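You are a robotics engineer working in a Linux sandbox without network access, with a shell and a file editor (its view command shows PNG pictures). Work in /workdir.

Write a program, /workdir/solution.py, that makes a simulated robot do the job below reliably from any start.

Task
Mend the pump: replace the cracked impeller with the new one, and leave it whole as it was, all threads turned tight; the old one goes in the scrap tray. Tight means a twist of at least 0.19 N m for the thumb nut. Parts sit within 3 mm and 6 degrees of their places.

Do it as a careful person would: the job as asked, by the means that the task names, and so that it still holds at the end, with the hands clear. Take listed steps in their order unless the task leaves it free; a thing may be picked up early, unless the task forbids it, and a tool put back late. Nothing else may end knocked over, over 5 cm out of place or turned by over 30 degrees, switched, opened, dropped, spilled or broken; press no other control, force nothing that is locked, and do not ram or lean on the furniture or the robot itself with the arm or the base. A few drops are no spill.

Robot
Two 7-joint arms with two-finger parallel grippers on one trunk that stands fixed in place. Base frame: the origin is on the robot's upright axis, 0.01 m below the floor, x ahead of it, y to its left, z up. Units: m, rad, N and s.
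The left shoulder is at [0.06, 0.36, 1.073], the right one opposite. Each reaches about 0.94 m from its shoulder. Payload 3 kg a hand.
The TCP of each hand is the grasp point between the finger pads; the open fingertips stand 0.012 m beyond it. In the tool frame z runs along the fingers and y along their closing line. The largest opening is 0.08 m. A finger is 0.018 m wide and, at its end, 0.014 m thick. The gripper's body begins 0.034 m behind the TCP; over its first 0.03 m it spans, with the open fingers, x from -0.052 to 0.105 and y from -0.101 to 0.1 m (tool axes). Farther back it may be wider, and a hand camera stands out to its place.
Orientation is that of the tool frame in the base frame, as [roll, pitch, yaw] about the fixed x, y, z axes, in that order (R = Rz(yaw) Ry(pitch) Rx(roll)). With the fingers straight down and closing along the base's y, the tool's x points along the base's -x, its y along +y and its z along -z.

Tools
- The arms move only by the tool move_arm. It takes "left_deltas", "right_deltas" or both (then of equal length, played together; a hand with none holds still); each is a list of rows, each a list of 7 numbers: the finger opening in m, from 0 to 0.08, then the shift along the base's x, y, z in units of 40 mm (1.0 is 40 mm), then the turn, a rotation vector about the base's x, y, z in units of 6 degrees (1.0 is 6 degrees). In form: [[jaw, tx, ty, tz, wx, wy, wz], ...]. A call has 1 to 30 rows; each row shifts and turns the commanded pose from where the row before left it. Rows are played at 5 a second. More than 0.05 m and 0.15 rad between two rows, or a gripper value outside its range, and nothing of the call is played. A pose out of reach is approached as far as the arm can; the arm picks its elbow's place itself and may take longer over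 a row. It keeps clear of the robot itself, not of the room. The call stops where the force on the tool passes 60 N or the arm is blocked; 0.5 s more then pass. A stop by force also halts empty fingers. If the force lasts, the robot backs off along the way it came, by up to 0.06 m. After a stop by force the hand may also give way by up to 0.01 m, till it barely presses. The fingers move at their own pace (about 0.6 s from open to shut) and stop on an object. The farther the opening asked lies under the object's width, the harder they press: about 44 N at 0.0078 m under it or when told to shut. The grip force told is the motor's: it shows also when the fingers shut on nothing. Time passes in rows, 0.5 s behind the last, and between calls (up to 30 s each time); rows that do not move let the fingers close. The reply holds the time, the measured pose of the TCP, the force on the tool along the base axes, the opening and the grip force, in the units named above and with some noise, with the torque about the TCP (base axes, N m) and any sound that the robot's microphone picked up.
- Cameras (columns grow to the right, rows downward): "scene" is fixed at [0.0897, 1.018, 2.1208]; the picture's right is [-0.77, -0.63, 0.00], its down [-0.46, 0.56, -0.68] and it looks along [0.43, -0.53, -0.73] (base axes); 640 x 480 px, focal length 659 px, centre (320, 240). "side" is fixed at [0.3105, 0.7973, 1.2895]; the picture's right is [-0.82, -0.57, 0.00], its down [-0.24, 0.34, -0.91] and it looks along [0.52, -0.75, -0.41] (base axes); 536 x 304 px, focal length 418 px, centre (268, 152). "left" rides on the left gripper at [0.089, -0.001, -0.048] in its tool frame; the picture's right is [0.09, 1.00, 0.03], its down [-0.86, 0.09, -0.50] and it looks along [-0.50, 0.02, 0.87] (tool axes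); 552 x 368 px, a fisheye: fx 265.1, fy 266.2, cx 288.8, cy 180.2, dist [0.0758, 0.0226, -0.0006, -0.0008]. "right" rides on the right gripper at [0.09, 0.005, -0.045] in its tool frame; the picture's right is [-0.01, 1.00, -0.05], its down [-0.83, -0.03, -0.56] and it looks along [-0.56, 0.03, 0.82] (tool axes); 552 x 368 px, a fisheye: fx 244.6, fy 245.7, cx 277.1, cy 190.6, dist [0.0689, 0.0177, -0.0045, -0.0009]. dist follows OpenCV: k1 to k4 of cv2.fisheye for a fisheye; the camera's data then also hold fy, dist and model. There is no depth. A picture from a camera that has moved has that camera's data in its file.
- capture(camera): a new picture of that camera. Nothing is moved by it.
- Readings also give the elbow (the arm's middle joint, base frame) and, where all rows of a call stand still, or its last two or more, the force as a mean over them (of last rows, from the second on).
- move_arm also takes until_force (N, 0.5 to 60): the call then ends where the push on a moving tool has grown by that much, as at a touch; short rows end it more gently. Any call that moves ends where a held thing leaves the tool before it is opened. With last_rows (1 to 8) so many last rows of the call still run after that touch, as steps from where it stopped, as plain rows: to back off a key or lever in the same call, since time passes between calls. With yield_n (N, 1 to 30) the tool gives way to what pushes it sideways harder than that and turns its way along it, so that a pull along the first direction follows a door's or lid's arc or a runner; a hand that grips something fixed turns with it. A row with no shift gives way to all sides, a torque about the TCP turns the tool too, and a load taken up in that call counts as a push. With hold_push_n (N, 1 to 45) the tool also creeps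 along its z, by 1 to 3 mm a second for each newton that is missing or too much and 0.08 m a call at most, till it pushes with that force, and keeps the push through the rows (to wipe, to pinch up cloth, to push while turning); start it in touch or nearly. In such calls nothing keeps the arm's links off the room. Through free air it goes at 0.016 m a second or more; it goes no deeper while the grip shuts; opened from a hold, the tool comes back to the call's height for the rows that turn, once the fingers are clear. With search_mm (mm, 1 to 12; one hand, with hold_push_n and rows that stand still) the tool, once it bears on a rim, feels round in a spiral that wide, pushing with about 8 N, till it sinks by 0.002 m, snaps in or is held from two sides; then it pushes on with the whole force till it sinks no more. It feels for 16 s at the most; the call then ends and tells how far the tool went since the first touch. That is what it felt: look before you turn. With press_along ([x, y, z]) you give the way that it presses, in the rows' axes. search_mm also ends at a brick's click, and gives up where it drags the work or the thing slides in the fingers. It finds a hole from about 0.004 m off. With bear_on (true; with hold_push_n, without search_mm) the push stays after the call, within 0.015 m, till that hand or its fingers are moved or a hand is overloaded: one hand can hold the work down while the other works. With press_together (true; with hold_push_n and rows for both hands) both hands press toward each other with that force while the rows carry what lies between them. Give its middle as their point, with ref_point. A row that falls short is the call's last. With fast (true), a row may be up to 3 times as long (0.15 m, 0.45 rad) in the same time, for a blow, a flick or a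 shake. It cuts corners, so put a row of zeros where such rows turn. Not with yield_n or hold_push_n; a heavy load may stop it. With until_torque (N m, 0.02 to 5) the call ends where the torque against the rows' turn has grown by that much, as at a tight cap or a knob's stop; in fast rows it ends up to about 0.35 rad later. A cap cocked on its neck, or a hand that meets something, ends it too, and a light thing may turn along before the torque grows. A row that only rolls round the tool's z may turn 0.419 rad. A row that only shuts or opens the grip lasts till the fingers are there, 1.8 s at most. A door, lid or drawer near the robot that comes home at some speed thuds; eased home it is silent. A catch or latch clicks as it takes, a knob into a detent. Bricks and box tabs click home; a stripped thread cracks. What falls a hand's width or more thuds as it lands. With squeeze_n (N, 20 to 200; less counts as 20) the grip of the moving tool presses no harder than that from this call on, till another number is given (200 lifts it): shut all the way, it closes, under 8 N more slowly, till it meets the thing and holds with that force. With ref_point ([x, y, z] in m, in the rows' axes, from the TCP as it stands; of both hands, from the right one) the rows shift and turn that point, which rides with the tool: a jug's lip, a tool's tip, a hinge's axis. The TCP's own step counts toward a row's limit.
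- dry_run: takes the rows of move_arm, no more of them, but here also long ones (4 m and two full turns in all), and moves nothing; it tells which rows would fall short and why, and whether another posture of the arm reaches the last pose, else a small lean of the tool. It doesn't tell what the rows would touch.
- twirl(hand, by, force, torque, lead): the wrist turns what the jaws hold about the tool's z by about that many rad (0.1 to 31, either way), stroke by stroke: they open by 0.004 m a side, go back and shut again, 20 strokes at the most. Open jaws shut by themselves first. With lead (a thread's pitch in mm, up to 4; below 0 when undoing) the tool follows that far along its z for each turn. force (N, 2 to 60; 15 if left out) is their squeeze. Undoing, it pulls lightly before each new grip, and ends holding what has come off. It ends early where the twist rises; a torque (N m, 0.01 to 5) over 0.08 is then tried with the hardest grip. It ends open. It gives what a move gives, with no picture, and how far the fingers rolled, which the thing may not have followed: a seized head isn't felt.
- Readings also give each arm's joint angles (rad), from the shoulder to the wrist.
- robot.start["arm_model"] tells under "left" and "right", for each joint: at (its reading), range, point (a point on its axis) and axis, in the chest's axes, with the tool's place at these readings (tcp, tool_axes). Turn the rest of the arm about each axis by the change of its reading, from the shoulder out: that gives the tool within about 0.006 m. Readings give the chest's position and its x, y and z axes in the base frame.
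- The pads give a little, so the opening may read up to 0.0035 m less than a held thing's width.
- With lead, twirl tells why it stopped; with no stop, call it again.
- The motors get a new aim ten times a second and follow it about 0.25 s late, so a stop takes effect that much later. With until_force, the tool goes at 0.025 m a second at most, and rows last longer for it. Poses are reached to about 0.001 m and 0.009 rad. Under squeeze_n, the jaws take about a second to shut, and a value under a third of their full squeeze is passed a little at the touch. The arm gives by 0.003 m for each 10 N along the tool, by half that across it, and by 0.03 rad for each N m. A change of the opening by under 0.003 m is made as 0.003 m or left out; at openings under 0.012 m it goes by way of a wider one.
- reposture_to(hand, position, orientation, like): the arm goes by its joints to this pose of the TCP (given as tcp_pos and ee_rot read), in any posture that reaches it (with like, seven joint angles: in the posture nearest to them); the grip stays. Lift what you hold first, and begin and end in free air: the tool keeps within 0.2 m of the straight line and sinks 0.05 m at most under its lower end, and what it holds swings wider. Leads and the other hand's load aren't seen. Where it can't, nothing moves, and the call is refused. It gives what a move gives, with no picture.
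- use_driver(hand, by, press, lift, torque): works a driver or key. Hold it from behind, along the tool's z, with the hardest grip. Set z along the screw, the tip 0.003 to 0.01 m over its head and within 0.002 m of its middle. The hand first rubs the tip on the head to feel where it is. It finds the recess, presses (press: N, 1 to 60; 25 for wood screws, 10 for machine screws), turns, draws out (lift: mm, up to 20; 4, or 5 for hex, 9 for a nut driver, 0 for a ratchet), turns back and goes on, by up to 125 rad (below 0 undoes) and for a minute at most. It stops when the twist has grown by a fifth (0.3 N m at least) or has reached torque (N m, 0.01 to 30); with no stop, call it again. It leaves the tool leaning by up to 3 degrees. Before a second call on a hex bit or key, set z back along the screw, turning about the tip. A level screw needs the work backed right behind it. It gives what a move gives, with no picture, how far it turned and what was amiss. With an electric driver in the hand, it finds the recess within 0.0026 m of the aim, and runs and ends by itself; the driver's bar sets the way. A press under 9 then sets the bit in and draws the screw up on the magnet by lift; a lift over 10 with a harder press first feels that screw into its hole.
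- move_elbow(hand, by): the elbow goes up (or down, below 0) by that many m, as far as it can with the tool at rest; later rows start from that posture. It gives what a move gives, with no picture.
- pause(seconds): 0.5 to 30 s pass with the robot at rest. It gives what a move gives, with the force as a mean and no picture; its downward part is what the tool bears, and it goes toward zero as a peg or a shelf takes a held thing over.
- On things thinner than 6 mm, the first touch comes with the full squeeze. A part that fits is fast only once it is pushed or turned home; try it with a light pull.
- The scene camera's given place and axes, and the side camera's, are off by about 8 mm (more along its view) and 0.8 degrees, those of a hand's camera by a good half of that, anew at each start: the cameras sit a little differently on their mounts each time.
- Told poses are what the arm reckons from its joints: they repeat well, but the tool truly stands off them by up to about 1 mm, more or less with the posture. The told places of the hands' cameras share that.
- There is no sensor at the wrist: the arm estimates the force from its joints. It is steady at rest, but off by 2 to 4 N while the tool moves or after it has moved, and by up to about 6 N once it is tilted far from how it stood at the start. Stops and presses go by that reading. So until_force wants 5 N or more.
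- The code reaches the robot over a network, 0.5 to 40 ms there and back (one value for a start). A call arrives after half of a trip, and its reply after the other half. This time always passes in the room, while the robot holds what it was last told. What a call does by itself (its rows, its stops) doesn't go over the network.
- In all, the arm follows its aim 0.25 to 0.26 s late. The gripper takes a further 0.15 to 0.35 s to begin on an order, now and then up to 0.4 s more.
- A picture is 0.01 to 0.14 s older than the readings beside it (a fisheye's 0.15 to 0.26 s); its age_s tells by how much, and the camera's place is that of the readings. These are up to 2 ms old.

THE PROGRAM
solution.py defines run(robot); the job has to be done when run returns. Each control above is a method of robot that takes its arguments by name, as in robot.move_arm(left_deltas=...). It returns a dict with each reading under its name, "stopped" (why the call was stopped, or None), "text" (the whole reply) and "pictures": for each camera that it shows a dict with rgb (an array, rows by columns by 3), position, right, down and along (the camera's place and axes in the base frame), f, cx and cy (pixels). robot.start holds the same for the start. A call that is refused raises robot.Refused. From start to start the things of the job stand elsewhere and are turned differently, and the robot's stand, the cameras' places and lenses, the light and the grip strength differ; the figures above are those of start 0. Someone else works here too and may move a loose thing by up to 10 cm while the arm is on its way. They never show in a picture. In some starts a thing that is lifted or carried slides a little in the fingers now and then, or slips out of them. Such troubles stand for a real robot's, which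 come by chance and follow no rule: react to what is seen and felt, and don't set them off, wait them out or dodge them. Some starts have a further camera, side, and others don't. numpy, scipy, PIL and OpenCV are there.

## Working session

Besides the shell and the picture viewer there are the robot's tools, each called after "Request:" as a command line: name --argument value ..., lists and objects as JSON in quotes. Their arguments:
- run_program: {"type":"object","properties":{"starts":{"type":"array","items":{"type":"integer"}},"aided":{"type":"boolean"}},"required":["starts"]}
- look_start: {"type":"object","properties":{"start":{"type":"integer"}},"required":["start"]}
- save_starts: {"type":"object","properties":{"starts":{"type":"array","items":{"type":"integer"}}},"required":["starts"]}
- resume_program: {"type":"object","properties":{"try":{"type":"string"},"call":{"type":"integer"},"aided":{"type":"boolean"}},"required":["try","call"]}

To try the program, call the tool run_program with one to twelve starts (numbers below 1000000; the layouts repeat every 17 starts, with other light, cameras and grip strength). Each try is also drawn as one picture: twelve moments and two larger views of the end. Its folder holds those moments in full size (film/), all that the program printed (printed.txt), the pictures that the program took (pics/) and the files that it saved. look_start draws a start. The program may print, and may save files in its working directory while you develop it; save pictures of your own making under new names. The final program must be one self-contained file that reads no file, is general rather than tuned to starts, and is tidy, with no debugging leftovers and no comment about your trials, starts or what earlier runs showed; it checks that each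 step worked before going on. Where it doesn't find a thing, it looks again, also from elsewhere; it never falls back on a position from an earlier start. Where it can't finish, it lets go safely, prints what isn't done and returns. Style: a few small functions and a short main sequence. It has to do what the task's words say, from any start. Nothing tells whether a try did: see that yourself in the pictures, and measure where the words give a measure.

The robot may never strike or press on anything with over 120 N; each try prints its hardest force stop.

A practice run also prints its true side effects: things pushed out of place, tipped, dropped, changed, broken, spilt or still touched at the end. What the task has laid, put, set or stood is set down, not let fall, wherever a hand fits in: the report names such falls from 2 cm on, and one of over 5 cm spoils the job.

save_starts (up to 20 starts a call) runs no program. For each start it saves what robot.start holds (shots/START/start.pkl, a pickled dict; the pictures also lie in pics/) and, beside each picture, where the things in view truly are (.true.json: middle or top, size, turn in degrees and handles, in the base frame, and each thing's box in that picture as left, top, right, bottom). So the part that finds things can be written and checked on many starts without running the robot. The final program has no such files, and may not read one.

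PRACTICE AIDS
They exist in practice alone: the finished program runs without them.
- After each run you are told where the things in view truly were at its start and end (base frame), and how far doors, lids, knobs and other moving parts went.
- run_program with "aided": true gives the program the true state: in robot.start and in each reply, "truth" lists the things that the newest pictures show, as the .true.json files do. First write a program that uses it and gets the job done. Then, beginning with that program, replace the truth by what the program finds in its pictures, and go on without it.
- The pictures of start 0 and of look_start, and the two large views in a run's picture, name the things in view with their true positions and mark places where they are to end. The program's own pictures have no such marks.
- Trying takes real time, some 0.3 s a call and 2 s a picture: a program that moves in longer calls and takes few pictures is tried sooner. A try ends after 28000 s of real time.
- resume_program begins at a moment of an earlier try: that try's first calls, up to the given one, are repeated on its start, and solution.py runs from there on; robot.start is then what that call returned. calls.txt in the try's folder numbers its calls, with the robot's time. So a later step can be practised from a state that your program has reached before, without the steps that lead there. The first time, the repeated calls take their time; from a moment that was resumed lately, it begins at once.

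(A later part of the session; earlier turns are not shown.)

```bash
cd /workdir && cat dev/p3_arm.py dev/p4_bench.py
```

```text
# ---------------------------------------------------------------- one arm

FINGERS_DOWN = np.diag([-1.0, 1.0, -1.0])
FINGERTIP, WIDE_OPEN, HARDEST, TOUCH = 0.012, 0.08, 200, 6
WRIST_BACK, WRIST_ASIDE, ARM_LENGTH = 0.207, 0.088, 0.719


class Arm:
    """The aim is the pose last commanded; the hold is the pose of the load relative to the hand."""

    def __init__(self, robot, side):
        self.robot, self.side, self.reply = robot, side, robot.start
        model = robot.start["arm_model"][side]
        self.shoulder = np.add(robot.start["chest position"], model["point"][0])
        self.mid_roll = np.mean(model["range"][6]) * np.sign(model["axis"][6][2])
        self.aim, self.jaw, self.mount = self.pose, WIDE_OPEN, np.zeros(6)
        self.load, self.hold = None, None

    def read(self, name):
        return np.array(self.reply[f"{self.side}_{name}"])

    @property
    def pose(self):
        axes = Rotation.from_euler("xyz", self.read("ee_rot")).as_matrix() @ FINGERS_DOWN
        return self.unwound(pose_from(self.read("tcp_pos"), axes))

    def station(self, ahead, inward, yaw=0.0):
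        """A pose high above the table, told from the shoulder."""
        side = -np.sign(self.shoulder[1])
        return pose_at(self.shoulder + [ahead, inward * side, 0.09], yaw * side)

    def bearing(self, point):
        return np.arctan2(point[1] - self.shoulder[1], point[0] - self.shoulder[0])

    def roll(self, pose):
        """How far the last joint is from the middle of its range."""
        return wrap(pose[5] - self.bearing(pose) - self.mid_roll)

    def unwound(self, pose):
        return pose_at(pose, self.bearing(pose) + self.mid_roll + self.roll(pose), pose[3:5])

    def slack(self, pose):
        """Reach that is left at this pose."""
        back = axes_of(pose)[:, 2]
        wrist = pose[:3] + WRIST_BACK * back - self.shoulder
        return ARM_LENGTH - np.hypot(np.linalg.norm(wrist - back * (wrist @ back)) - WRIST_ASIDE, wrist @ back)

    def reaches(self, pose):
        outward = -axes_of(pose)[:, 2] @ heading(self.bearing(pose))
        return (self.slack(pose) > 0.006 and abs(self.roll(pose)) < 2.6
                and outward < min(1.4 * apart(pose, self.shoulder), 0.77))

    def within_reach(self, pose):
        for _ in range(3):
            pose = pose + pose_at(heading(self.bearing(pose)) * min(self.slack(pose) - 0.005, 0))
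        return pose

    def row_to(self, jaw, pose):
        shift = np.round(pose[:3], 4) - np.round(self.aim[:3], 4)
        turn = Rotation.from_matrix(axes_of(pose) @ axes_of(self.aim).T).as_rotvec()
        self.jaw, self.aim = jaw, pose
        return [float(number) for number in (jaw, *shift / 0.04, *turn / np.radians(6))]

    def play(self, stops, **options):
        """Run through (jaw, pose) stops, a row each. Tells whether it ended short of the last."""
        for first in range(0, len(stops), 30):
            rows = [self.row_to(*stop) for stop in stops[first:first + 30]]
            try:
                self.reply = self.robot.move_arm(**{f"{self.side}_deltas": rows}, **options)
            except self.robot.Refused as refusal:
                self.aim = self.pose
                raise Trouble(f"a move was refused ({refusal})") from refusal
            short = self.reply["stopped"] or "out of reach" in self.reply["text"] or "search_mm" in options
            if short:
                self.aim = self.pose
            if self.load and not self.holds(self.load):
                part, self.load = self.load, None
                part.pose = compose(self.pose, self.hold)
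                raise Trouble(f"the {part.name} slipped out of the fingers")
            if short:
                return True
        return False

    def move(self, *goals, step=0.035, **options):
        poses = [self.aim]
        for goal in map(self.unwound, (*goals, goals[-1])):
            way = goal - poses[-1]
            rows = max(np.linalg.norm(way[:3]) / step, np.linalg.norm(way[3:]) / 0.13, 1)
            poses.extend(np.linspace(poses[-1], goal, int(np.ceil(rows)) + 1)[1:])
        return self.play([(self.jaw, pose) for pose in poses[1:]], **options)

    def follow(self, path):
        if self.move(*map(self.within_reach, path)) and self.reply["stopped"]:
            raise Trouble(f"the {self.side} arm was stopped on its way")

    def travel(self, goal, ceiling):
        """Up to the ceiling, across, and down to the goal, with a short halt in each corner."""
        up, across = (raised(pose, max(ceiling - pose[2], 0)) for pose in (self.aim, goal))
        self.follow([up, up, across, across, goal])

    def settle(self, goal, tolerance):
        """Move to the goal and take out what the joints fall short by."""
        self.move(goal, step=0.01)
        for _ in range(4):
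            miss = self.unwound(goal) - self.pose
            if np.linalg.norm(miss * [1, 1, 0.3, 0.02, 0.02, 0.02]) < tolerance:
                break
            if np.linalg.norm(miss * [1, 1, 1, 0.1, 0.1, 0.1]) > 0.008:
                raise Trouble(f"the {self.side} arm doesn't reach its goal")
            self.move(self.aim + 0.7 * miss)

    def lower(self, goal, beyond=0.0, back=UP):
        """Go down to a touch and tell how far short of the goal it came. An early touch is tried twice."""
        for _ in range(2):
            way = back * ((self.aim - goal)[:3] @ back + beyond)
            self.move(self.aim - pose_at(way), step=0.002, until_force=TOUCH)
            short = (self.pose - goal)[:3] @ back
            if short < 0.002:
                break
        return short

    def grip(self, jaw):
        self.play([(min(jaw, WIDE_OPEN), self.aim)], squeeze_n=HARDEST)

    def holds(self, part):
        return abs(self.read("width") - part.grip_width + 0.001) < 0.004 and self.read("grip_force") > 5

    def look(self):
        picture = self.robot.capture(camera=self.side)["pictures"][self.side]
        return View(picture, self.pose, float(self.read("width")), self.mount)


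# ---------------------------------------------------------------- the workplace

class Part:
    """A thing on the bench. Its seat is its place on the housing; its views are those that last showed it."""

    def __init__(self, name, shape, grip_width=0.0, grip_height=0.0, seat=0 * UP, mounted=False):
        self.name, self.shape, self.grip_width, self.grip_height = name, shape, grip_width, grip_height
        self.seat, self.mounted, self.tight = np.array(seat), mounted, False
        self.pose, self.views = None, []
        self.round = len(shape[0].plan) > 4

    def resize(self, scale):
        self.shape, self.seat = [solid.changed(scale) for solid in self.shape], self.seat * scale
        self.grip_width, self.grip_height = self.grip_width * scale[0], self.grip_height * scale[2]

    @property
    def radius(self):
        return np.linalg.norm(self.shape[0].plan[0])

    def foot(self, pose):
        """The height of its lowest point at this pose."""
        return placed(corners_of(self.shape), pose)[:, 2].min()


class Bench:
    """What is known of the workplace. The first arm is the one that works on the pump."""

    def __init__(self, robot):
        self.arms = [Arm(robot, "left"), Arm(robot, "right")]
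        self.board, self.board_half, self.pump_home, self.scale = None, None, None, np.ones(3)
        self.pump, self.tray = Part("pump", HOUSING), Part("scrap tray", [block(0.1, 0.1, 0, TRAY_HEIGHT)])
        self.cover = Part("cover", COVER, 0.0384, 0.026, mounted=True)
        self.nuts = [Part(name, NUT, 0.0255, 0.013, [x, 0, PLATE_HEIGHT], mounted=True)
                     for name, x in (("left nut", -STUD_OFFSET), ("right nut", STUD_OFFSET))]
        self.old = Part("cracked impeller", impeller_shape("brown"), 0.0176, 0.0335, -CHAMBER_DEPTH * UP, mounted=True)
        self.new = Part("new impeller", impeller_shape("pale"), 0.0176, 0.0335, -CHAMBER_DEPTH * UP)
        self.pump_parts = [self.cover, *self.nuts, self.old, self.new]

    @property
    def ceiling(self):
        """The height at which a hand passes over everything on the board."""
        return self.arms[0].station(0, 0)[2] if self.board is None else self.board[2] + 0.15 * self.scale[2]

    def resize(self, scale):
        self.scale = self.scale * scale
        for part in (self.pump, *self.pump_parts):
            part.resize(scale)

    def call(self, arm):
        """Make room for this arm by parking the other."""
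        for other in self.arms:
            if other is not arm and apart(other.aim, other.station(0.36, -0.12)) > 0.02:
                other.travel(other.station(0.36, -0.12), self.ceiling)
        return arm

    def seat_of(self, part):
        return compose(self.pump.pose, pose_at(part.seat))

    def shape_of(self, part):
        """What shows of a thing from above."""
        if part is not self.pump or not self.cover.mounted:
            return part.shape
        return self.cover.shape + [solid.changed(shift=nut.seat) for nut in self.nuts if nut.mounted for solid in nut.shape[::2]]

    def loose(self, but):
        return [part for part in (*self.pump_parts, self.tray) if not part.mounted and part.pose is not None and part is not but]

    def off_board(self, points):
        """How far the points lie outside the board's edge; below 0 within it."""
        return np.max(abs(local(points, self.board)[..., :2]) - self.board_half, axis=-1)

    def floor(self, points):
        return self.board[2] - BOARD_THICKNESS * (self.off_board(points) > 0)


# ---------------------------------------------------------------- finding things

LOOKOUTS = [(0.54, 0.12, 0.0), (0.5, 0.42, 0.2), (0.68, 0.1, 0.9), (0.4, 0.2, 0.0), (0.55, 0.42, -0.9)]
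HALF_TURN = np.radians(np.arange(-180, 0, 7.5))
ANYHOW = [0.01, 0.01, 0.012, 0.25, 0.25, 0.25]
NEARLY = [0.005, 0.005, 0.003, 0.06, 0.06, 0.1]
LEVEL = [0.005, 0.005, 0, 0, 0, 0.05]


def overviews(bench, arms):
    for lookout, arm in product(LOOKOUTS, arms):
        bench.call(arm).travel(arm.station(*lookout), bench.ceiling)
        yield arm.look()


def hover(bench, arm, point, yaw):
    """Look down at a point; from higher up where it lies beyond the arm's reach."""
    pose = arm.within_reach(pose_at([*point[:2], bench.ceiling + 0.01], yaw))
    arm.jaw = WIDE_OPEN
    bench.call(arm).travel(raised(pose, min(1.5 * apart(pose, point), 0.2)), bench.ceiling)
    return arm.look()


def outline_board(bench, views, levels):
    """The blue board lies at the level where the views agree best on its outline."""
    grid = grid_round([0.75, 0], 0.45, 0.8, 0.005)

    def patches(level):
        images = [view.from_above(grid, level) for view in views]
        masks = [largest_patch(has_colour(image, "blue")) for image in images]
        either = np.any(masks, axis=0)
        return np.all(masks, axis=0).sum() / (np.sum(either & (np.min(images, axis=(0, 3)) > 0.03)) + 100), level, either

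    agreement, level, mask = max(map(patches, levels), key=lambda result: result[0])
    if agreement > 0.25:
        bench.board, bench.board_half = rectangle(grid[mask], level)


def sight_tray(bench, view, grid):
    """The tray stands where it is red from the board up to the rim."""
    reds = [has_colour(view.from_above(grid, bench.board[2] + height), "red") for height in (TRAY_FLOOR, TRAY_HEIGHT)]
    points = grid[largest_patch(np.all(reds, axis=0) & (bench.off_board(grid) < 0.16))]
    if len(points) * CELL ** 2 < 0.004:
        return likeliest([])
    pose, half = rectangle(points, bench.floor(points.mean(axis=0)))
    bench.tray.shape = [block(*2 * half, 0, TRAY_HEIGHT - TRAY_FLOOR)]
    return Sighting(pose, (ConvexHull(points[:, :2]).volume / np.prod(2 * half)) ** 4, len(points))


def sight_pump(bench, views, grid, levels, yaws=HALF_TURN):
    shape = bench.shape_of(bench.pump)
    poses = [pose for view, level in product(views, levels) for _, pose in candidates(shape, view, grid, level, yaws, 2)]
    return likeliest(fit(shape, pose, views, [0.01, 0.01, 0.012 * (len(levels) > 1), 0, 0, 0.1], (5, 3, 2))
                     for pose in poses if bench.off_board(pose[:3]) < 0.03)


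def sight_part(bench, part, views, grid):
    """Search the table and the top of the pump for a part, however it lies."""
    layers = [(grid, bench.board[2] - BOARD_THICKNESS / 3), (grid_round(bench.pump.pose, 0.08, 0.08), bench.pump.pose[2])]
    yaws, count = ([0], 6) if part.round else (HALF_TURN, 2)
    twins = [bench.seat_of(nut) if nut.mounted else nut.pose for nut in bench.nuts if nut is not part and part in bench.nuts]

    def plausible(pose):
        return (local(pose[:3], bench.board)[0] < bench.board_half[0] + 0.03
                and all(np.linalg.norm((pose - twin)[:3]) > 0.018 for twin in twins))

    places = [place for view, layer in product(views, layers) for place in candidates(part.shape, view, *layer, yaws, count)]
    found = []
    for _, upright in sorted((place for place in places if plausible(place[1])), key=lambda place: -place[0])[:6]:
        rough = [fit(part.shape, pose, views, ANYHOW, (10, 6, 4)) for pose in postures(part.shape, upright, views[0].eye())]
        rough.sort(key=lambda seen: -seen.evidence)
        found += [fit(part.shape, seen.pose, views, ANYHOW, (4, 3, 2, 2)) for seen in rough[:5] if plausible(seen.pose)]
        if likeliest(found).likeness > CERTAIN:
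            break
    return likeliest(found)


def sight(bench, part, views, grid):
    if part is bench.tray:
        return sight_tray(bench, views[0], grid)
    if part is bench.pump:
        return sight_pump(bench, views, grid, [part.pose[2]])
    return sight_part(bench, part, views, grid)


def guesses(bench, arm, part):
    """Where the thing may be: where it last was, then wherever something like it shows from high above."""
    if part.pose is not None:
        yield part.pose
    for view in overviews(bench, [arm]):
        seen = sight(bench, part, [view], grid_round(bench.board[:3] - [0.1, 0, 0], *(bench.board_half + [0.18, 0.2])))
        if seen.likeness > MAYBE:
            yield seen.pose


def look_over(bench, arm, part, guess):
    """Look for a thing near a guess, facing the pump if that is close by. If it has stirred, look from two sides."""
    yaw, to_pump = arm.bearing(guess), bench.pump.pose - guess
    if 0.05 < apart(guess, bench.pump.pose) < 0.12:
        yaw += np.clip(wrap(np.arctan2(to_pump[1], to_pump[0]) - yaw), -1, 1)
    part.views = [hover(bench, arm, guess, yaw)]
    found = []
    if part in bench.pump_parts:
        found.append(fit(part.shape, guess, part.views, NEARLY))
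        if guess is part.pose and found[0].likeness > CERTAIN and np.linalg.norm((found[0].pose - guess)[:3]) < 0.003:
            return found[0]
        part.views.append(hover(bench, arm, guess, yaw + np.sign(arm.mid_roll)))
        found = [fit(part.shape, guess, part.views, NEARLY)]
    return likeliest(found + [sight(bench, part, part.views, grid_round(guess, 0.14, 0.14))])


def locate(bench, arm, part):
    for guess in guesses(bench, arm, part):
        for _ in range(2):
            seen = look_over(bench, arm, part, guess)
            if seen.likeness < MAYBE:
                break
            if seen.likeness > SURE and apart(seen.pose, guess) < 0.03:
                part.pose = seen.pose
                return
            guess = seen.pose
    raise Trouble(f"the {part.name} can't be found")


def confirm_pump(bench, view):
    """Note exactly where the pump stands."""
    pump = bench.pump
    seen = fit(bench.shape_of(pump), pump.pose, [view], LEVEL)
    if seen.likeness < SURE:
        pump.views = []
        raise Trouble("the pump isn't where it was")
    pump.pose = seen.pose


def working_yaw(bench, part):
    """The hand's yaw at the pump: for a nut the fingers close across the line of the studs, else along it."""
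    if part not in bench.nuts:
        return bench.pump.pose[5] + np.pi / 2
    return min((turned(bench.pump.pose, half) for half in (0, np.pi)), key=lambda pose: abs(bench.arms[0].roll(pose)))[5]


def inspect(bench, part):
    """Look where a part is now, and whether that is its seat."""
    arm = bench.arms[0]
    if not bench.pump.views:
        locate(bench, arm, bench.pump)
    if part.mounted:
        view = hover(bench, arm, bench.seat_of(part), working_yaw(bench, part))
        confirm_pump(bench, view)
        part.pose, likeness, _ = fit(part.shape, bench.seat_of(part), [view], [0.001, 0.001, 0.0003], (4, 3, 2))
        if likeness > SURE and apart(part.pose, bench.seat_of(part)) < 0.002:
            return
    locate(bench, arm, part)
    off = local(part.pose[:3], bench.seat_of(part))
    part.mounted = np.hypot(*off[:2]) < 0.003 and abs(off[2]) < 0.009 and tilt_of(part.pose) < 0.1
    part.tight = part.tight and part.mounted and off[2] < 0.003


# ---------------------------------------------------------------- measuring the pump

def survey(bench):
    """Find the board and the pump from high above, and give the pump to the nearer arm."""
    views = []
    for view in overviews(bench, bench.arms[::-1]):
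        views = [*views[-1:], view]
        if len(views) == 2:
            outline_board(bench, views, np.arange(0.55, 0.95, 0.005))
        if bench.board is not None:
            levels = bench.board[2] + FLANGE_HEIGHT + np.array([-0.025, 0, 0.025])
            grid = grid_round(bench.board, *(bench.board_half + 0.05))
            seen = likeliest(sight_pump(bench, [each], grid, levels) for each in views)
            if seen.likeness > SURE:
                bench.pump.pose, bench.pump.views = pose_at([*seen.pose[:2], levels[1]], seen.pose[5]), views
                bench.arms.sort(key=lambda arm: apart(arm.shoulder, seen.pose))
                return
    raise Trouble("the pump can't be found")


def matches_round_pump(bench, arm):
    """The pump's edges in pictures from several sides."""
    pump, matches = bench.pump, []
    swing = np.sign(arm.mid_roll) * (1.0 if arm is bench.arms[0] else 0.4)
    for turn, aside, height in ((0.2, 0, 0.16), (-0.8, 0.03, 0.1), (0.3, -0.04, 0.1), (1.3, 0, 0.09), (2.1, 0, 0.14)):
        yaw = arm.bearing(pump.pose) + turn * swing
        goal = pose_at(pump.pose[:3] + aside * heading(yaw + np.pi / 2) + height * UP, yaw)
        bench.call(arm).travel(goal, bench.ceiling)
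        view = arm.look()
        seen = sight_pump(bench, [view], grid_round(pump.pose, 0.12, 0.12), pump.pose[2] + np.linspace(-0.04, 0.04, 9),
                          pump.pose[5] + np.array([-0.06, 0, 0.06]))
        if seen.likeness > SURE:
            matches.append(Match(view, bench.shape_of(pump), seen.pose, 3))
    if len(matches) < 3:
        raise Trouble("the pump can't be seen well enough")
    return matches


def calibrate(bench, arm, freedom):
    """Work out how the camera sits on the hand, and the pump's pose and size as far as they are free."""
    pump, matches = bench.pump, matches_round_pump(bench, arm)
    for tolerances in ((30, 15, 8, 4, 2, 1), (1, 0.5), (0.5, 0.5)):
        change = np.zeros(15)
        for tolerance in tolerances:
            change = best_change(matches, pump.pose, [*freedom, *[0.005] * 3, *[0.008] * 3], change, tolerance)
        pump.pose = nudged(pump.pose, change)
        bench.resize(1 + np.array([change[6:8].mean(), change[6:8].mean(), change[8]]))
        arm.mount += change[9:]
        matches = [Match(match.view, bench.shape_of(pump), pump.pose, 2.5) for match in matches]
    if min(match.likeness() for match in matches) < SURE:
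        arm.mount[:] = 0
        raise Trouble("the pictures of the pump don't agree")


def feel_height(bench, arm):
    """Touch the top of the cover's tube, which tells how high the camera sits on the hand."""
    pump = bench.pump
    top = pose_at(pump.pose[:3] + (bench.cover.shape[1].high + FINGERTIP) * UP, arm.bearing(pump.pose))
    arm.jaw = 0.02
    arm.travel(raised(top, 0.025), bench.ceiling)
    error = arm.lower(top, 0.018)
    if not -0.016 < error < 0.018:
        raise Trouble("the pump isn't felt where it was seen")
    arm.mount[2] += error
    pump.pose = raised(pump.pose, error)
    arm.move(raised(top, 0.025))


def take_stock(bench, pump):
    """Find and measure the pump, then note where the board and the loose things are."""
    bench.resize(1 / bench.scale)
    survey(bench)
    arm = bench.arms[0]
    calibrate(bench, arm, [0.05, 0.05, 0.05, 0, 0, 0.3, 0.1, 0.1, 0.1])
    feel_height(bench, arm)
    bench.board[2] = pump.pose[2] - FLANGE_HEIGHT * bench.scale[2]
    arm.jaw = WIDE_OPEN
    arm.travel(pose_at(bench.board[:3] + [-0.06, 0, 0.3]), bench.ceiling)
    view = arm.look()
    outline_board(bench, [view], [bench.board[2]])
    for part in (bench.new, bench.tray):
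        part.pose = sight(bench, part, [view], grid_round(bench.board, *(bench.board_half + 0.1))).pose
        locate(bench, arm, part)
    return True
```

```bash
cd /workdir && cat dev/p5_handling.py
```

```text
# ---------------------------------------------------------------- choosing hand poses

YAWS, LEANS = np.radians(np.arange(-180, 180, 15)), np.radians(np.arange(-180, 180, 4))
STEEPEST, IMPOSSIBLE = 1.0, 100
ACROSS = np.linspace(-0.101, 0.101, 13)
HAND = np.array([*product(np.linspace(-0.052, 0.052, 7), ACROSS, [0.045]), *product([0], ACROSS, [0.036]),
                 *product([-0.052, 0.052], ACROSS, [0.07, 0.1]), *product([-0.055, 0.055], ACROSS[3:10], [0.14, 0.18, 0.22]),
                 *[(x, y, z) for x, z in ((-0.075, 0.045), (-0.101, 0.053), (-0.112, 0.075)) for y in (-0.02, 0, 0.02)]])


def hand_points(part):
    """Points of the gripper's body, the wrist, the camera, and the fingers opened round a part."""
    finger = [(x, part.grip_width / 2 + y, z) for x in (-0.009, 0.009)
              for y, z in ((0.002, -FINGERTIP), (0.012, -FINGERTIP), (0.022, -FINGERTIP), (0.01, 0.015), (0.032, 0.015))]
    return np.vstack([HAND, finger, np.multiply(finger, [1, -1, 1])])


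class Obstacles:
    """Upright boxes round all that stands on the table, but for one part."""

    def __init__(self, bench, but):
        pump = bench.pump.shape + bench.shape_of(bench.pump) + [solid.changed(bench.scale) for solid in UNDER_FLANGE]
        things = [([block(*2 * bench.board_half, -BOARD_THICKNESS, 0)], bench.board), (pump, bench.pump.pose),
                  *[(part.shape, part.pose) for part in bench.loose(but)]]
        pieces = [placed(solid.corners, pose) for shape, pose in things for solid in shape if solid.planes is not None]
        poses, self.halves = map(np.array, zip(*(rectangle(corners, 0) for corners in pieces)))
        self.middles, self.turns = poses[:, :2] @ [1, 1j], np.exp(-1j * poses[:, 5])
        self.lows, self.highs = np.transpose([(corners[:, 2].min() - 0.015, corners[:, 2].max()) for corners in pieces])

    def gaps(self, points):
        """The level distance of each point from each box."""
        inner = ((points[:, :2] @ [1, 1j])[:, None] - self.middles) * self.turns
        return np.linalg.norm(np.maximum(abs(np.dstack([inner.real, inner.imag])) - self.halves, 0), axis=2)

    def room(self, points):
        """The level distance of each point from the nearest box at its height."""
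        return np.where((points[:, 2:] > self.lows) & (points[:, 2:] < self.highs), self.gaps(points), 1).min(axis=1)

    def rise(self, points, margin):
        """How far the points have to go up to pass over the boxes."""
        return (self.highs + margin - points[:, 2:])[self.gaps(points) < margin].max(initial=-1)


def backed_off(pose, distance):
    return compose(pose, pose_at(distance * UP))


def easiest(bench, arm, part, choices):
    """The cheapest of these (cost, hand pose), with costs added for reach, wrist range and room for the hand."""
    obstacles, hand, best = Obstacles(bench, part), hand_points(part), (IMPOSSIBLE, None)
    for cost, pose in choices:
        if tilt_of(pose) > STEEPEST or cost > best[0] or not arm.reaches(pose) or not arm.reaches(backed_off(pose, 0.03)):
            continue
        points, before = placed(hand, pose), placed(hand, backed_off(pose, 0.03))
        room = obstacles.room(np.vstack([points, before, before + 0.02 * UP, before + 0.04 * UP])).min()
        on_board = local(points, bench.board)
        overhang = max(on_board[:, 0].max() - bench.board_half[0], abs(on_board[:, 1]).max() - bench.board_half[1], 0)
        cost += (200 * max(0.025 - arm.slack(pose), 0) + 200 * max(0.02 - room, 0) + 600 * overhang ** 2
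                 + 0.3 * abs(wrap(pose[5] - arm.bearing(pose))))
        if room > 0.004 and on_board[:, 2].min() > -BOARD_THICKNESS and cost < best[0]:
            best = cost, pose
    return best


def grasps(bench, part, leans):
    """(cost, hand pose) round a part's axis, raised clear of what it lies on. Leans that can't be set down upright cost most."""
    level, hand = max(part.foot(part.pose), bench.floor(part.pose[:3])), hand_points(part)
    for lean, yaw, clearance in product(leans, YAWS, (0.002, 0.005)):
        pose = leaned(compose(part.pose, pose_at(part.grip_height * UP, yaw)), lean)
        lift = max(level + clearance - placed(hand, pose)[:, 2].min(), 0)
        if lift < 0.003 + 0.0125 * tilt_of(part.pose) / np.pi + 0.006 * abs(np.sin(lean)):
            yield 2 * abs(lean) + 10 * max(lean - 0.85, -0.55 - lean, 0) + 200 * lift, raised(pose, lift)


def best_grasp(bench, arm, part, leans=LEANS):
    """The hand's pose to take a loose part, along the part's axis if that can be done; None if there is no way."""
    straight = easiest(bench, arm, part, grasps(bench, part, [0]))[1]
    return easiest(bench, arm, part, grasps(bench, part, leans))[1] if straight is None else straight


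def landings(part, hold, places, tips):
    """(cost, hand pose) at which a part, held so, touches down on one of the places when tipped by one of these angles."""
    for tip in sorted(tips, key=abs):
        hand = leaned(inverse(hold), tip)
        tipped = compose(hand, hold)
        hand = hand - pose_at([*placed(part.shape[0].middle, tipped)[:2], part.foot(tipped)])
        for (rank, place), yaw in product(enumerate(places), YAWS if tilt_of(hand) < STEEPEST else []):
            yield 0.1 * rank + 8 * abs(tip) + 3 * abs(yaw) * (not part.round), raised(compose(turned(place, yaw), hand), 0.002)


def best_landing(bench, arm, part, hold, places):
    upright = easiest(bench, arm, part, landings(part, hold, places, [0]))
    return easiest(bench, arm, part, landings(part, hold, places, LEANS)) if upright[1] is None else upright


def free_places(bench, part, arms):
    """Clear, flat places for a part in easy reach of these arms, the nearest first. A tumbled part gets more room."""
    points = grid_round(bench.board[:3] - [0.08, 0, 0], bench.board_half[0] + 0.08, bench.board_half[1], 0.01).reshape(-1, 3)
    obstacles, outside = Obstacles(bench, part), bench.off_board(points)
    low, high = (obstacles.room(points + level * UP) for level in (bench.board[2] + 0.003, bench.pump.pose[2] - 0.002))
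    points[:, 2] = bench.floor(points)
    cost = apart(points.T, part.pose) + sum(3 * np.maximum(apart(points.T, arm.shoulder) - 0.72, 0) for arm in arms)
    cost += 3 * np.maximum(local(points, bench.board)[:, 0] - bench.board_half[0] / 3, 0)
    if tilt_of(part.pose) > STEEPEST:
        cost += 3 * (np.maximum(0.14 - high, 0) + np.maximum(0.11 - low, 0)) + 2 * abs(apart(points.T, arms[0].shoulder) - 0.58)
    cost[(abs(outside) < part.radius + 0.012) | (low < part.radius + 0.035) | (high < 0.07)] = np.inf
    places = []
    while len(places) < 10 and np.isfinite(cost.min()):
        places.append(pose_at(points[cost.argmin()], bench.pump.pose[5]))
        cost[apart(points.T, places[-1]) < 0.025] = np.inf
    return places


def tray_places(bench, part):
    play = np.maximum(bench.tray.shape[0].plan[2] - part.radius - 0.011, 0)
    corners = sorted(product((0, -1, 1), repeat=2), key=np.linalg.norm)
    return [compose(bench.tray.pose, pose_at([*play * corner, TRAY_FLOOR])) for corner in corners]


# ---------------------------------------------------------------- holding and carrying

def close_on(arm, part, pose):
    """Come down round the part from just short of it, and grip it."""
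    arm.settle(backed_off(pose, 0.03), 0.0015)
    if arm.lower(pose, back=axes_of(pose)[:, 2]) > 0.004:
        raise Trouble(f"the fingers don't get round the {part.name}")
    arm.settle(pose, 0.0008)
    arm.grip(0)
    if not arm.holds(part):
        raise Trouble(f"the {part.name} isn't between the fingers")


def check_hold(arm):
    """See how the load sits in the fingers, where it may have slid down. Returns the view, with the load as a blind."""
    part, view, expected = arm.load, arm.look(), compose(arm.pose, arm.hold)
    seen = fit(part.shape, expected, [view], [0.002, 0.002, 0.0005, 0.01, 0.01, 0.05], (6, 4, 3, 2, 2))
    slid = likeliest(fit(part.shape, raised(expected, -slide), [view], [0.003, 0.003, 0.003, 0.1, 0.1, 0.1])
                     for slide in np.arange(0, 0.017, 0.004))
    if slid.likeness > seen.likeness + 0.07:
        seen = slid
    if seen.likeness > MAYBE:
        arm.hold = compose(inverse(arm.pose), seen.pose)
    view.blinds += [(solid, compose(arm.pose, arm.hold)) for solid in part.shape]
    return view


def carry(bench, arm, goal):
    """Take the load to the goal, no higher than it has to go to pass over things."""
    obstacles, corners, goal = Obstacles(bench, arm.load), corners_of(arm.load.shape), arm.unwound(goal)
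    box = list(product(*np.linspace(corners.min(axis=0), corners.max(axis=0), 7).T))
    points = np.vstack([hand_points(arm.load), placed(np.array(box), arm.hold)])
    path = np.linspace(arm.aim, goal, int(max(apart(arm.aim, goal) / 0.02, np.linalg.norm((goal - arm.aim)[3:]) / 0.12)) + 2)
    heights = []
    for pose in path:
        at = placed(points, pose)
        heights.append(pose[2] + max(obstacles.rise(at, 0.012), bench.board[2] + 0.04 - at[:, 2].min()))
    heights = [max(arm.aim[2], heights[0]), *np.max([heights[:-2], heights[1:-1], heights[2:]], axis=0), max(goal[2], heights[-1])]
    path[:, 2] = np.minimum(np.maximum.accumulate(heights), np.maximum.accumulate(heights[::-1])[::-1])
    arm.follow([path[0], *path, path[-1], goal])


def release(arm):
    """Ease the grip, so that the load comes to rest between the fingers, then open and rise."""
    arm.load, width = None, float(arm.read("width"))
    arm.grip(width + 0.005)
    arm.grip(width + 0.012)
    arm.move(arm.within_reach(raised(arm.aim, 0.03)), step=0.008)


def set_down(bench, arm, places):
    """Lower the load on to the easiest of the places till it is felt to rest, and let go."""
    part = arm.load
    pose = best_landing(bench, arm, part, arm.hold, places)[1]
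    if pose is None:
        raise Trouble(f"the place for the {part.name} is out of reach")
    level = part.foot(compose(pose, arm.hold))
    carry(bench, arm, raised(pose, 0.025))
    check_hold(arm)
    if arm.lower(raised(pose, level - 0.002 - part.foot(compose(pose, arm.hold))), 0.014) > 0.012:
        raise Trouble(f"something is in the way of the {part.name}")
    part.pose = compose(arm.pose, arm.hold)
    release(arm)
```

```bash
cd /workdir && cat dev/p6_job.py dev/tail.py
```

```text
# ---------------------------------------------------------------- threads

PITCH, THREAD_LENGTH, TIGHT = 0.001, 0.006, 0.19
SWING = 0.82  # either way; farther, the fingers would meet the cover's tube
UNDO, DO_UP = 1, -1


def along_thread(middle, start, end, count):
    return [turned(raised(middle, angle * PITCH / (2 * np.pi)), angle) for angle in np.linspace(start, end, count + 1)]


def stroke(nut, middle, way, jaw=0.0, steps=4):
    """Stops that open the fingers, swing them back, close them to this jaw and turn them on."""
    back = along_thread(middle, way * SWING, -way * SWING, 4)
    on = along_thread(middle, -way * SWING, way * SWING, steps)
    return [(nut.grip_width + 0.009, pose) for pose in back] + [(jaw, pose) for pose in on]


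def spin(arm, nut, middle, way, squeeze):
    """Three strokes about the middle pose. Returns that pose, moved to where the nut draws the hand."""
    arm.move(along_thread(middle, 0, way * SWING, 1)[1])
    if arm.play(3 * stroke(nut, middle, way), squeeze_n=squeeze) or not arm.holds(nut):
        raise Trouble(f"the fingers lost the {nut.name}")
    return middle + pose_at((arm.pose - arm.aim)[:3] * [0.6, 0.6, 0])


def comes_free(arm, unloaded):
    """Try a light pull; a nut that follows it without bringing the pump's weight is lifted off its stud."""
    aim, height = arm.aim, arm.pose[2]
    arm.move(raised(aim, 0.003), step=0.002)
    return (arm.pose[2] - height > 0.0018 and not arm.move(raised(aim, 0.006), step=0.002, until_force=TOUCH + 2)
            and arm.read("force")[2] > unloaded - TOUCH)


def unscrew(arm, nut, middle):
    unloaded = arm.read("force")[2]
    for _ in range(13):
        middle = spin(arm, nut, middle, UNDO, HARDEST)
        hold = pose_at((nut.pose[2] + THREAD_LENGTH - arm.pose[2]) * UP)
        if comes_free(arm, unloaded):
            return hold
    raise Trouble(f"the {nut.name} doesn't come off")


def felt_stroke(arm, nut, middle, jaw):
    """A tightening stroke in small steps; yields the twist after each."""
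    stops = stroke(nut, middle, DO_UP, jaw, 13)
    arm.play(stops[:-13], squeeze_n=HARDEST)
    for stop in stops[-13:]:
        arm.play([stop])
        yield arm.read("wrist_torque")[2]


def screw_tight(arm, nut, middle):
    """Run the nut down lightly, then turn it till it resists with a good margin over tight, or the pads slip on it."""
    for _ in range(round(THREAD_LENGTH / PITCH * np.pi / SWING / 3)):
        middle = spin(arm, nut, middle, DO_UP, 30)
    arm.move(along_thread(middle, 0, -SWING, 1)[1])
    idle = np.mean(list(felt_stroke(arm, nut, middle, nut.grip_width + 0.009)))
    firm_strokes = 0
    for _ in range(12):
        twists, most = [], 0
        for twist in felt_stroke(arm, nut, middle, 0.0):
            twists.append(twist - idle)
            most = max(most, sum(twists[-5:]) / 5)
            if most > 1.6 * TIGHT:
                return
        firm_strokes += most > 1.1 * TIGHT
        if firm_strokes == 3:
            return
    raise Trouble(f"the {nut.name} doesn't turn tight")


# ---------------------------------------------------------------- taking and seating parts

def grip_mounted(bench, part, yaw, height):
    arm, pose = bench.arms[0], pose_at([*part.pose[:2], bench.seat_of(part)[2] + height], yaw)
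    arm.jaw = part.grip_width + 0.009
    arm.travel(raised(pose, 0.03), bench.ceiling)
    close_on(arm, part, pose)
    return arm.unwound(pose)


def take_off(bench, part):
    arm = bench.arms[0]
    if part in bench.nuts:
        middle = grip_mounted(bench, part, working_yaw(bench, part), FINGERTIP + THREAD_LENGTH + 0.0015)
        part.pose[2] = bench.seat_of(part)[2]
        arm.hold, clear = unscrew(arm, part, middle), raised(arm.aim, 0.006)
        path = [clear, turned(raised(clear, 0.006), -SWING)]
    else:
        grip_mounted(bench, part, working_yaw(bench, part), part.grip_height)
        arm.hold, path = compose(inverse(arm.pose), part.pose), [raised(arm.aim, 0.026)]
    arm.load, part.mounted, part.tight = part, False, False
    arm.move(*path, step=0.006)


def pick_up(bench, arm, part):
    if arm is not bench.arms[0]:
        if not arm.mount.any():
            calibrate(bench, arm, [0.001, 0.001, 0, 0, 0, 0.01, 0, 0, 0])
        locate(bench, arm, part)
    pose = best_grasp(bench, arm, part)
    if pose is None:
        raise Trouble(f"the {part.name} is out of reach")
    chosen = compose(inverse(part.pose), pose)
    arm.jaw = part.grip_width + 0.016
    arm.travel(backed_off(pose, 0.03), bench.ceiling)
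    view = arm.look()
    part.pose = fit(part.shape, part.pose, [*part.views, view], NEARLY).pose
    if Match(view, part.shape, part.pose, 3).likeness() < MAYBE:
        raise Trouble(f"the {part.name} has moved")
    close_on(arm, part, pose_at(compose(part.pose, chosen), pose[5], pose[3:5]))
    arm.load, arm.hold = part, compose(inverse(arm.pose), part.pose)
    arm.move(raised(arm.aim, 0.004), backed_off(arm.aim, 0.025), step=0.006)


def take(bench, arm, part):
    if part.mounted:
        take_off(bench, part)
    else:
        pick_up(bench, arm, part)
    check_hold(arm)


def move_clear(bench, part, for_arm):
    """Have whichever arm can take the part put it on a free place for the given arm, as upright as it can."""
    arm = next((arm for arm in bench.arms if part.mounted or best_grasp(bench, arm, part) is not None), None)
    if arm is None:
        raise Trouble(f"the {part.name} is out of reach")
    take(bench, arm, part)
    set_down(bench, arm, free_places(bench, part, [arm, for_arm]))


def insert(bench, part):
    """Put the load down in its seat, or a nut on the start of its thread, feeling for the stud or shaft if need be."""
    arm, is_nut = bench.arms[0], part in bench.nuts

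    def hand_at(point):
        yaw = compose(arm.pose, arm.hold)[5]
        yaw = working_yaw(bench, part) + arm.hold[5] if part.round else yaw + wrap(bench.pump.pose[5] - yaw, np.pi)
        return compose(pose_at(point, yaw), inverse(arm.hold))

    carry(bench, arm, hand_at([*bench.seat_of(part)[:2], bench.pump.pose[2] + STUD_HEIGHT + 0.012 + part.radius / 4]))
    view = check_hold(arm)
    confirm_pump(bench, view)
    seat, entry = bench.seat_of(part), STUD_HEIGHT
    if is_nut:
        stud = drum(0.0029, 0, STUDS[0].high - PLATE_HEIGHT).changed(bench.scale)
        seat = raised(fit([stud], seat, [view], [0.0007, 0.0007], (3, 2, 2)).pose, THREAD_LENGTH)
        entry -= PLATE_HEIGHT + THREAD_LENGTH
    pose = hand_at(seat)
    arm.settle(raised(pose, entry + 0.005), 0.00035)
    if arm.lower(pose, 0.004) > entry / 2:
        arm.play([(0, arm.aim)] * 3, hold_push_n=8, search_mm=3)
        if arm.lower(pose, 0.004) > entry / 2:
            raise Trouble(f"the {part.name} doesn't go into its seat")
    arm.load, part.mounted, part.pose = None, True, compose(arm.pose, arm.hold)


def shift_pump(bench, shift):
    """Lift the closed pump a little by its tube and move it."""
    arm = bench.arms[0]
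    start = grip_mounted(bench, bench.cover, working_yaw(bench, bench.nuts[0]), bench.cover.grip_height)
    end = start + pose_at(shift)
    if not arm.move(raised(start, 0.012), raised(end, 0.012), step=0.004):
        arm.lower(end)
    bench.pump.pose, bench.pump.views = bench.pump.pose + pose_at(shift), []
    release(arm)


# ---------------------------------------------------------------- steps
# Each step looks first. It tells that its goal is met, or else does one thing toward it.

def handy(bench, part):
    return tilt_of(part.pose) < 0.35 and best_grasp(bench, bench.arms[0], part, []) is not None


def draw_near(bench, pump):
    """The arm has to work on both nuts without being stretched straight."""
    inspect(bench, bench.cover)
    arm = bench.arms[0]
    slack = min(arm.slack(raised(bench.seat_of(nut), 0.05)) for nut in bench.nuts)
    if slack > 0.018:
        return True
    if bench.pump_home is None:
        bench.pump_home = pump.pose
    shift_pump(bench, heading(arm.bearing(pump.pose)) * (slack - 0.03))


def put_back(bench, pump):
    inspect(bench, bench.cover)
    if bench.pump_home is None or not 0.008 < apart(bench.pump_home, pump.pose) < 0.07:
        return True
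    shift_pump(bench, (bench.pump_home - pump.pose)[:3])


def put_aside(bench, part):
    inspect(bench, part)
    if part.pose[2] < bench.board[2] + 0.03 and handy(bench, part):
        return True
    move_clear(bench, part, bench.arms[0])


def scrap(bench, part):
    locate(bench, bench.arms[0], bench.tray)
    inspect(bench, part)
    middle = local(placed(part.shape[0].middle, part.pose), bench.tray.pose)
    if np.all(abs(middle[:2]) < bench.tray.shape[0].plan[2] - part.radius * 0.8) and middle[2] < TRAY_HEIGHT + 0.005:
        return True
    places = tray_places(bench, part)
    costs = [best_landing(bench, arm, part, pose_at(-part.grip_height * UP), places)[0] for arm in bench.arms]
    arm = bench.arms[int(costs[1] + 6 < costs[0])]
    if (arm is bench.arms[0]) if part.mounted else (best_grasp(bench, arm, part) is not None):
        take(bench, arm, part)
        set_down(bench, arm, places)
    else:
        move_clear(bench, part, arm)


def mount(bench, part):
    inspect(bench, part)
    arm = bench.arms[0]
    if part.mounted and (part.tight or part not in bench.nuts):
        return True
    if not part.mounted and not handy(bench, part):
        return move_clear(bench, part, arm)
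    take(bench, arm, part)
    insert(bench, part)
    if part in bench.nuts:
        height = bench.seat_of(part)[2] + FINGERTIP + THREAD_LENGTH
        arm.move(turned(arm.aim, -SWING))
        arm.grip(part.grip_width + 0.009)
        screw_tight(arm, part, arm.unwound(pose_at([*part.pose[:2], height], working_yaw(bench, part))))
        part.tight = True
    release(arm)


def free_hands(bench):
    """Set down what is held, open the fingers and rise clear."""
    for arm in bench.arms:
        if arm.load:
            places = free_places(bench, arm.load, [arm])
            set_down(bench, arm, [place for place in places if apart(place, arm.aim) > 0.05])
        elif arm.aim[2] < bench.ceiling:
            arm.grip(float(arm.read("width")) + 0.008)
            arm.follow([backed_off(arm.aim, 0.02)])
        arm.travel(raised(arm.aim, max(bench.ceiling - arm.aim[2], 0)), bench.ceiling)


def pursue(bench, step, part):
    """Repeat a step till its goal is met. After a trouble, free the hands first; give up on one that keeps coming."""
    troubles, hands_busy = [], False
    for _ in range(16):
        try:
            if hands_busy:
                free_hands(bench)
                hands_busy = False
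            if troubles and troubles.count(troubles[-1]) > 4:
                break
            if step(bench, part):
                return True
        except Trouble as trouble:
            print(f"Trouble: {trouble}.")
            troubles, hands_busy = [*troubles, str(trouble)], True
    return False


def withdraw(bench, _):
    free_hands(bench)
    bench.call(None)
    return True


def run(robot):
    bench = Bench(robot)
    steps = [(take_stock, bench.pump), (draw_near, bench.pump),
             *[(put_aside, part) for part in (*bench.nuts, bench.cover)], (scrap, bench.old),
             *[(mount, part) for part in (bench.new, bench.cover, *bench.nuts)], (put_back, bench.pump)]
    while steps and pursue(bench, *steps[0]):
        steps.pop(0)
    pursue(bench, withdraw, None)
    undone = [f"{step.__name__.replace('_', ' ')} ({part.name})" for step, part in steps]
    print(f"Not done: {', '.join(undone)}." if undone else "The pump is mended.")


# ================================================================ DEV ONLY
import pickle as _pk, time as _tm, traceback as _tb
np.set_printoptions(precision=4, suppress=True, linewidth=200)
_S = dict(depth=0, n=0, calls=0, t=0, truth=None, log=None, bench=None)
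def _log(*a):
    if _S['log'] is None: _S['log'] = open('log.txt', 'w', buffering=1)
    print('%4d %6.1f ' % (_S['calls'], _S['t']) + ' ' * _S['depth'], *a, file=_S['log'])
def _f(x):
    if isinstance(x, Part): return x.name
    if isinstance(x, Arm): return x.side
    if isinstance(x, View): return 'v%d' % x.n
    if isinstance(x, np.ndarray) and x.shape == (6,): return '[%.1f %.1f %.1f | %.1f %.1f %.1f]' % (*x[:3] * 1e3, *np.degrees(x[3:]))
    if isinstance(x, np.ndarray) and x.shape == (3,): return '[%.1f %.1f %.1f]' % tuple(x * 1e3)
    if isinstance(x, (float, np.floating)): return '%.4g' % x
    if isinstance(x, (tuple, list)): return '(' + ' '.join(_f(y) for y in x[:4]) + ')' if x and not isinstance(x[0], Solid) else ''
    if isinstance(x, (Bench, np.ndarray)) or callable(x): return ''
    return str(x)
def _trace(owner, name, leaf=False, nargs=9):
    g = globals() if owner is None else None
    if g is not None and name not in g: return
    f = g[name] if g is not None else getattr(owner, name)
    def w(*a, **k):
        for x in a:
            if isinstance(x, Bench): _S['bench'] = x
        head = name + ' ' + ' '.join(filter(None, map(_f, a[:nargs])))
        if not leaf: _log(head)
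        _S['depth'] += 1
        try: r = f(*a, **k)
        except Trouble as e:
            if not getattr(e, 'told', 0): _log('!! TROUBLE', e); e.told = 1
            raise
        finally: _S['depth'] -= 1
        if leaf: _log(head, '->', _f(r))
        return r
    w.__name__ = name
    if g is not None: g[name] = w
    else: setattr(owner, name, w)
for _n in 'take_stock survey calibrate feel_height locate pick_up set_down take_off put_aside scrap insert mount shift_pump free_hands unscrew screw_tight close_on check_hold inspect move_clear draw_near put_back carry topple'.split(): _trace(None, _n)
for _n in 'best_grasp best_landing comes_free'.split(): _trace(None, _n, True, 3)
_trace(Arm, 'lower', True, 1)
_fit = fit
def fit(shape, pose, views, *a, **k):
    r = _fit(shape, pose, views, *a, **k)
    if not _S.get('quiet') and (r[1] > .25 or len(a) > 1 or a[0][0] != .003): _log('fit', _f(views), _f(r[0]), 'd', _f(r[0][:3] - pose[:3]), 'L %.2f' % r[1])
    return r
def _hush(name):
    f = globals()[name]
    def w(*a, **k):
        _S['quiet'] = 1; t = _tm.process_time(); r = f(*a, **k); _S['quiet'] = 0
        _log(name, *map(_f, a[1:3]), _f(r), 'cpu %.0f' % (_tm.process_time() - t)); return r
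    globals()[name] = w
for _n in 'sight_tray sight_pump sight_part'.split(): _hush(_n)
_look = Arm.look
def _look2(self):
    v = _look(self); _S['n'] += 1; v.n = _S['n']; b = _S['bench']
    state = b and dict(scale=b.scale, board=b.board, half=b.board_half, parts=[(p.name, p.pose, p.mounted) for p in (b.pump, b.tray, *b.pump_parts)], load=self.load and self.load.name, hold=self.hold, tray=b.tray.shape[0].plan[2], first=b.arms[0].side)
    pic = dict(v.picture); pic['rgb'] = None; pic['png'] = cv2.imencode('.png', v.picture['rgb'])[1]
    _pk.dump(dict(pic=pic, truth=_S['truth'], pose=v.hand, side=self.side, width=float(self.read('width')), mount=self.mount, state=state), open('v%03d.pkl' % v.n, 'wb'))
    return v
Arm.look = _look2
class _Robot:
    def __init__(self, r): self.r, self.start, self.Refused, self.seen = r, r.start, r.Refused, {}
    def capture(self, **k):
        _S['calls'] += 1; r = self.r.capture(**k); _S['truth'] = r.get('truth')
        for t in r.get('truth') or []:
            c = np.array(t.get('centre', t.get('top'))); old = self.seen.setdefault((t['name'], 'top' in t), [])
            if not any(np.linalg.norm(c - o) < 0.0016 and abs(t.get('tilt', 0) - q) < 2 for o, q in old[-3:]) and not any(w in t['name'] for w in ('leaflet','board','shirt','basin')):
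                old.append((c, t.get('tilt', 0))); _log('  TRUE', t['name'], c * 1e3, 'foot', t.get('foot_top_z', [0])[0], 'yaw', t.get('yaw'), 'tilt', t.get('tilt'))
        return r
    def move_arm(self, **k):
        _S['calls'] += 1; r = self.r.move_arm(**k); _S['t'] = r['t']; s = 'left' if 'left_deltas' in k else 'right'
        extra = [l for l in r['text'].split('\n') if l and not l.startswith(('left_', 'right_', 't:', 'chest', 'left joints', 'right joints'))]
        _log('  .', s[0], len(k[s + '_deltas']), *['%s=%s' % (a[:7], b) for a, b in k.items() if 'deltas' not in a], _f(np.array(r[s + '_tcp_pos'])), 'F', np.array(r[s + '_force']), 'Tz', r[s + '_wrist_torque'][2], 'w %.1f' % (r[s + '_width'] * 1e3), r[s + '_grip_force'], ' / '.join(extra)[:260])
        return r
_run = run
def run(robot):
    try: _run(_Robot(robot))
    except Exception as e: _log(_tb.format_exc()); print('CRASH', repr(e))
    _log('END cpu %.0f' % _tm.process_time())
```

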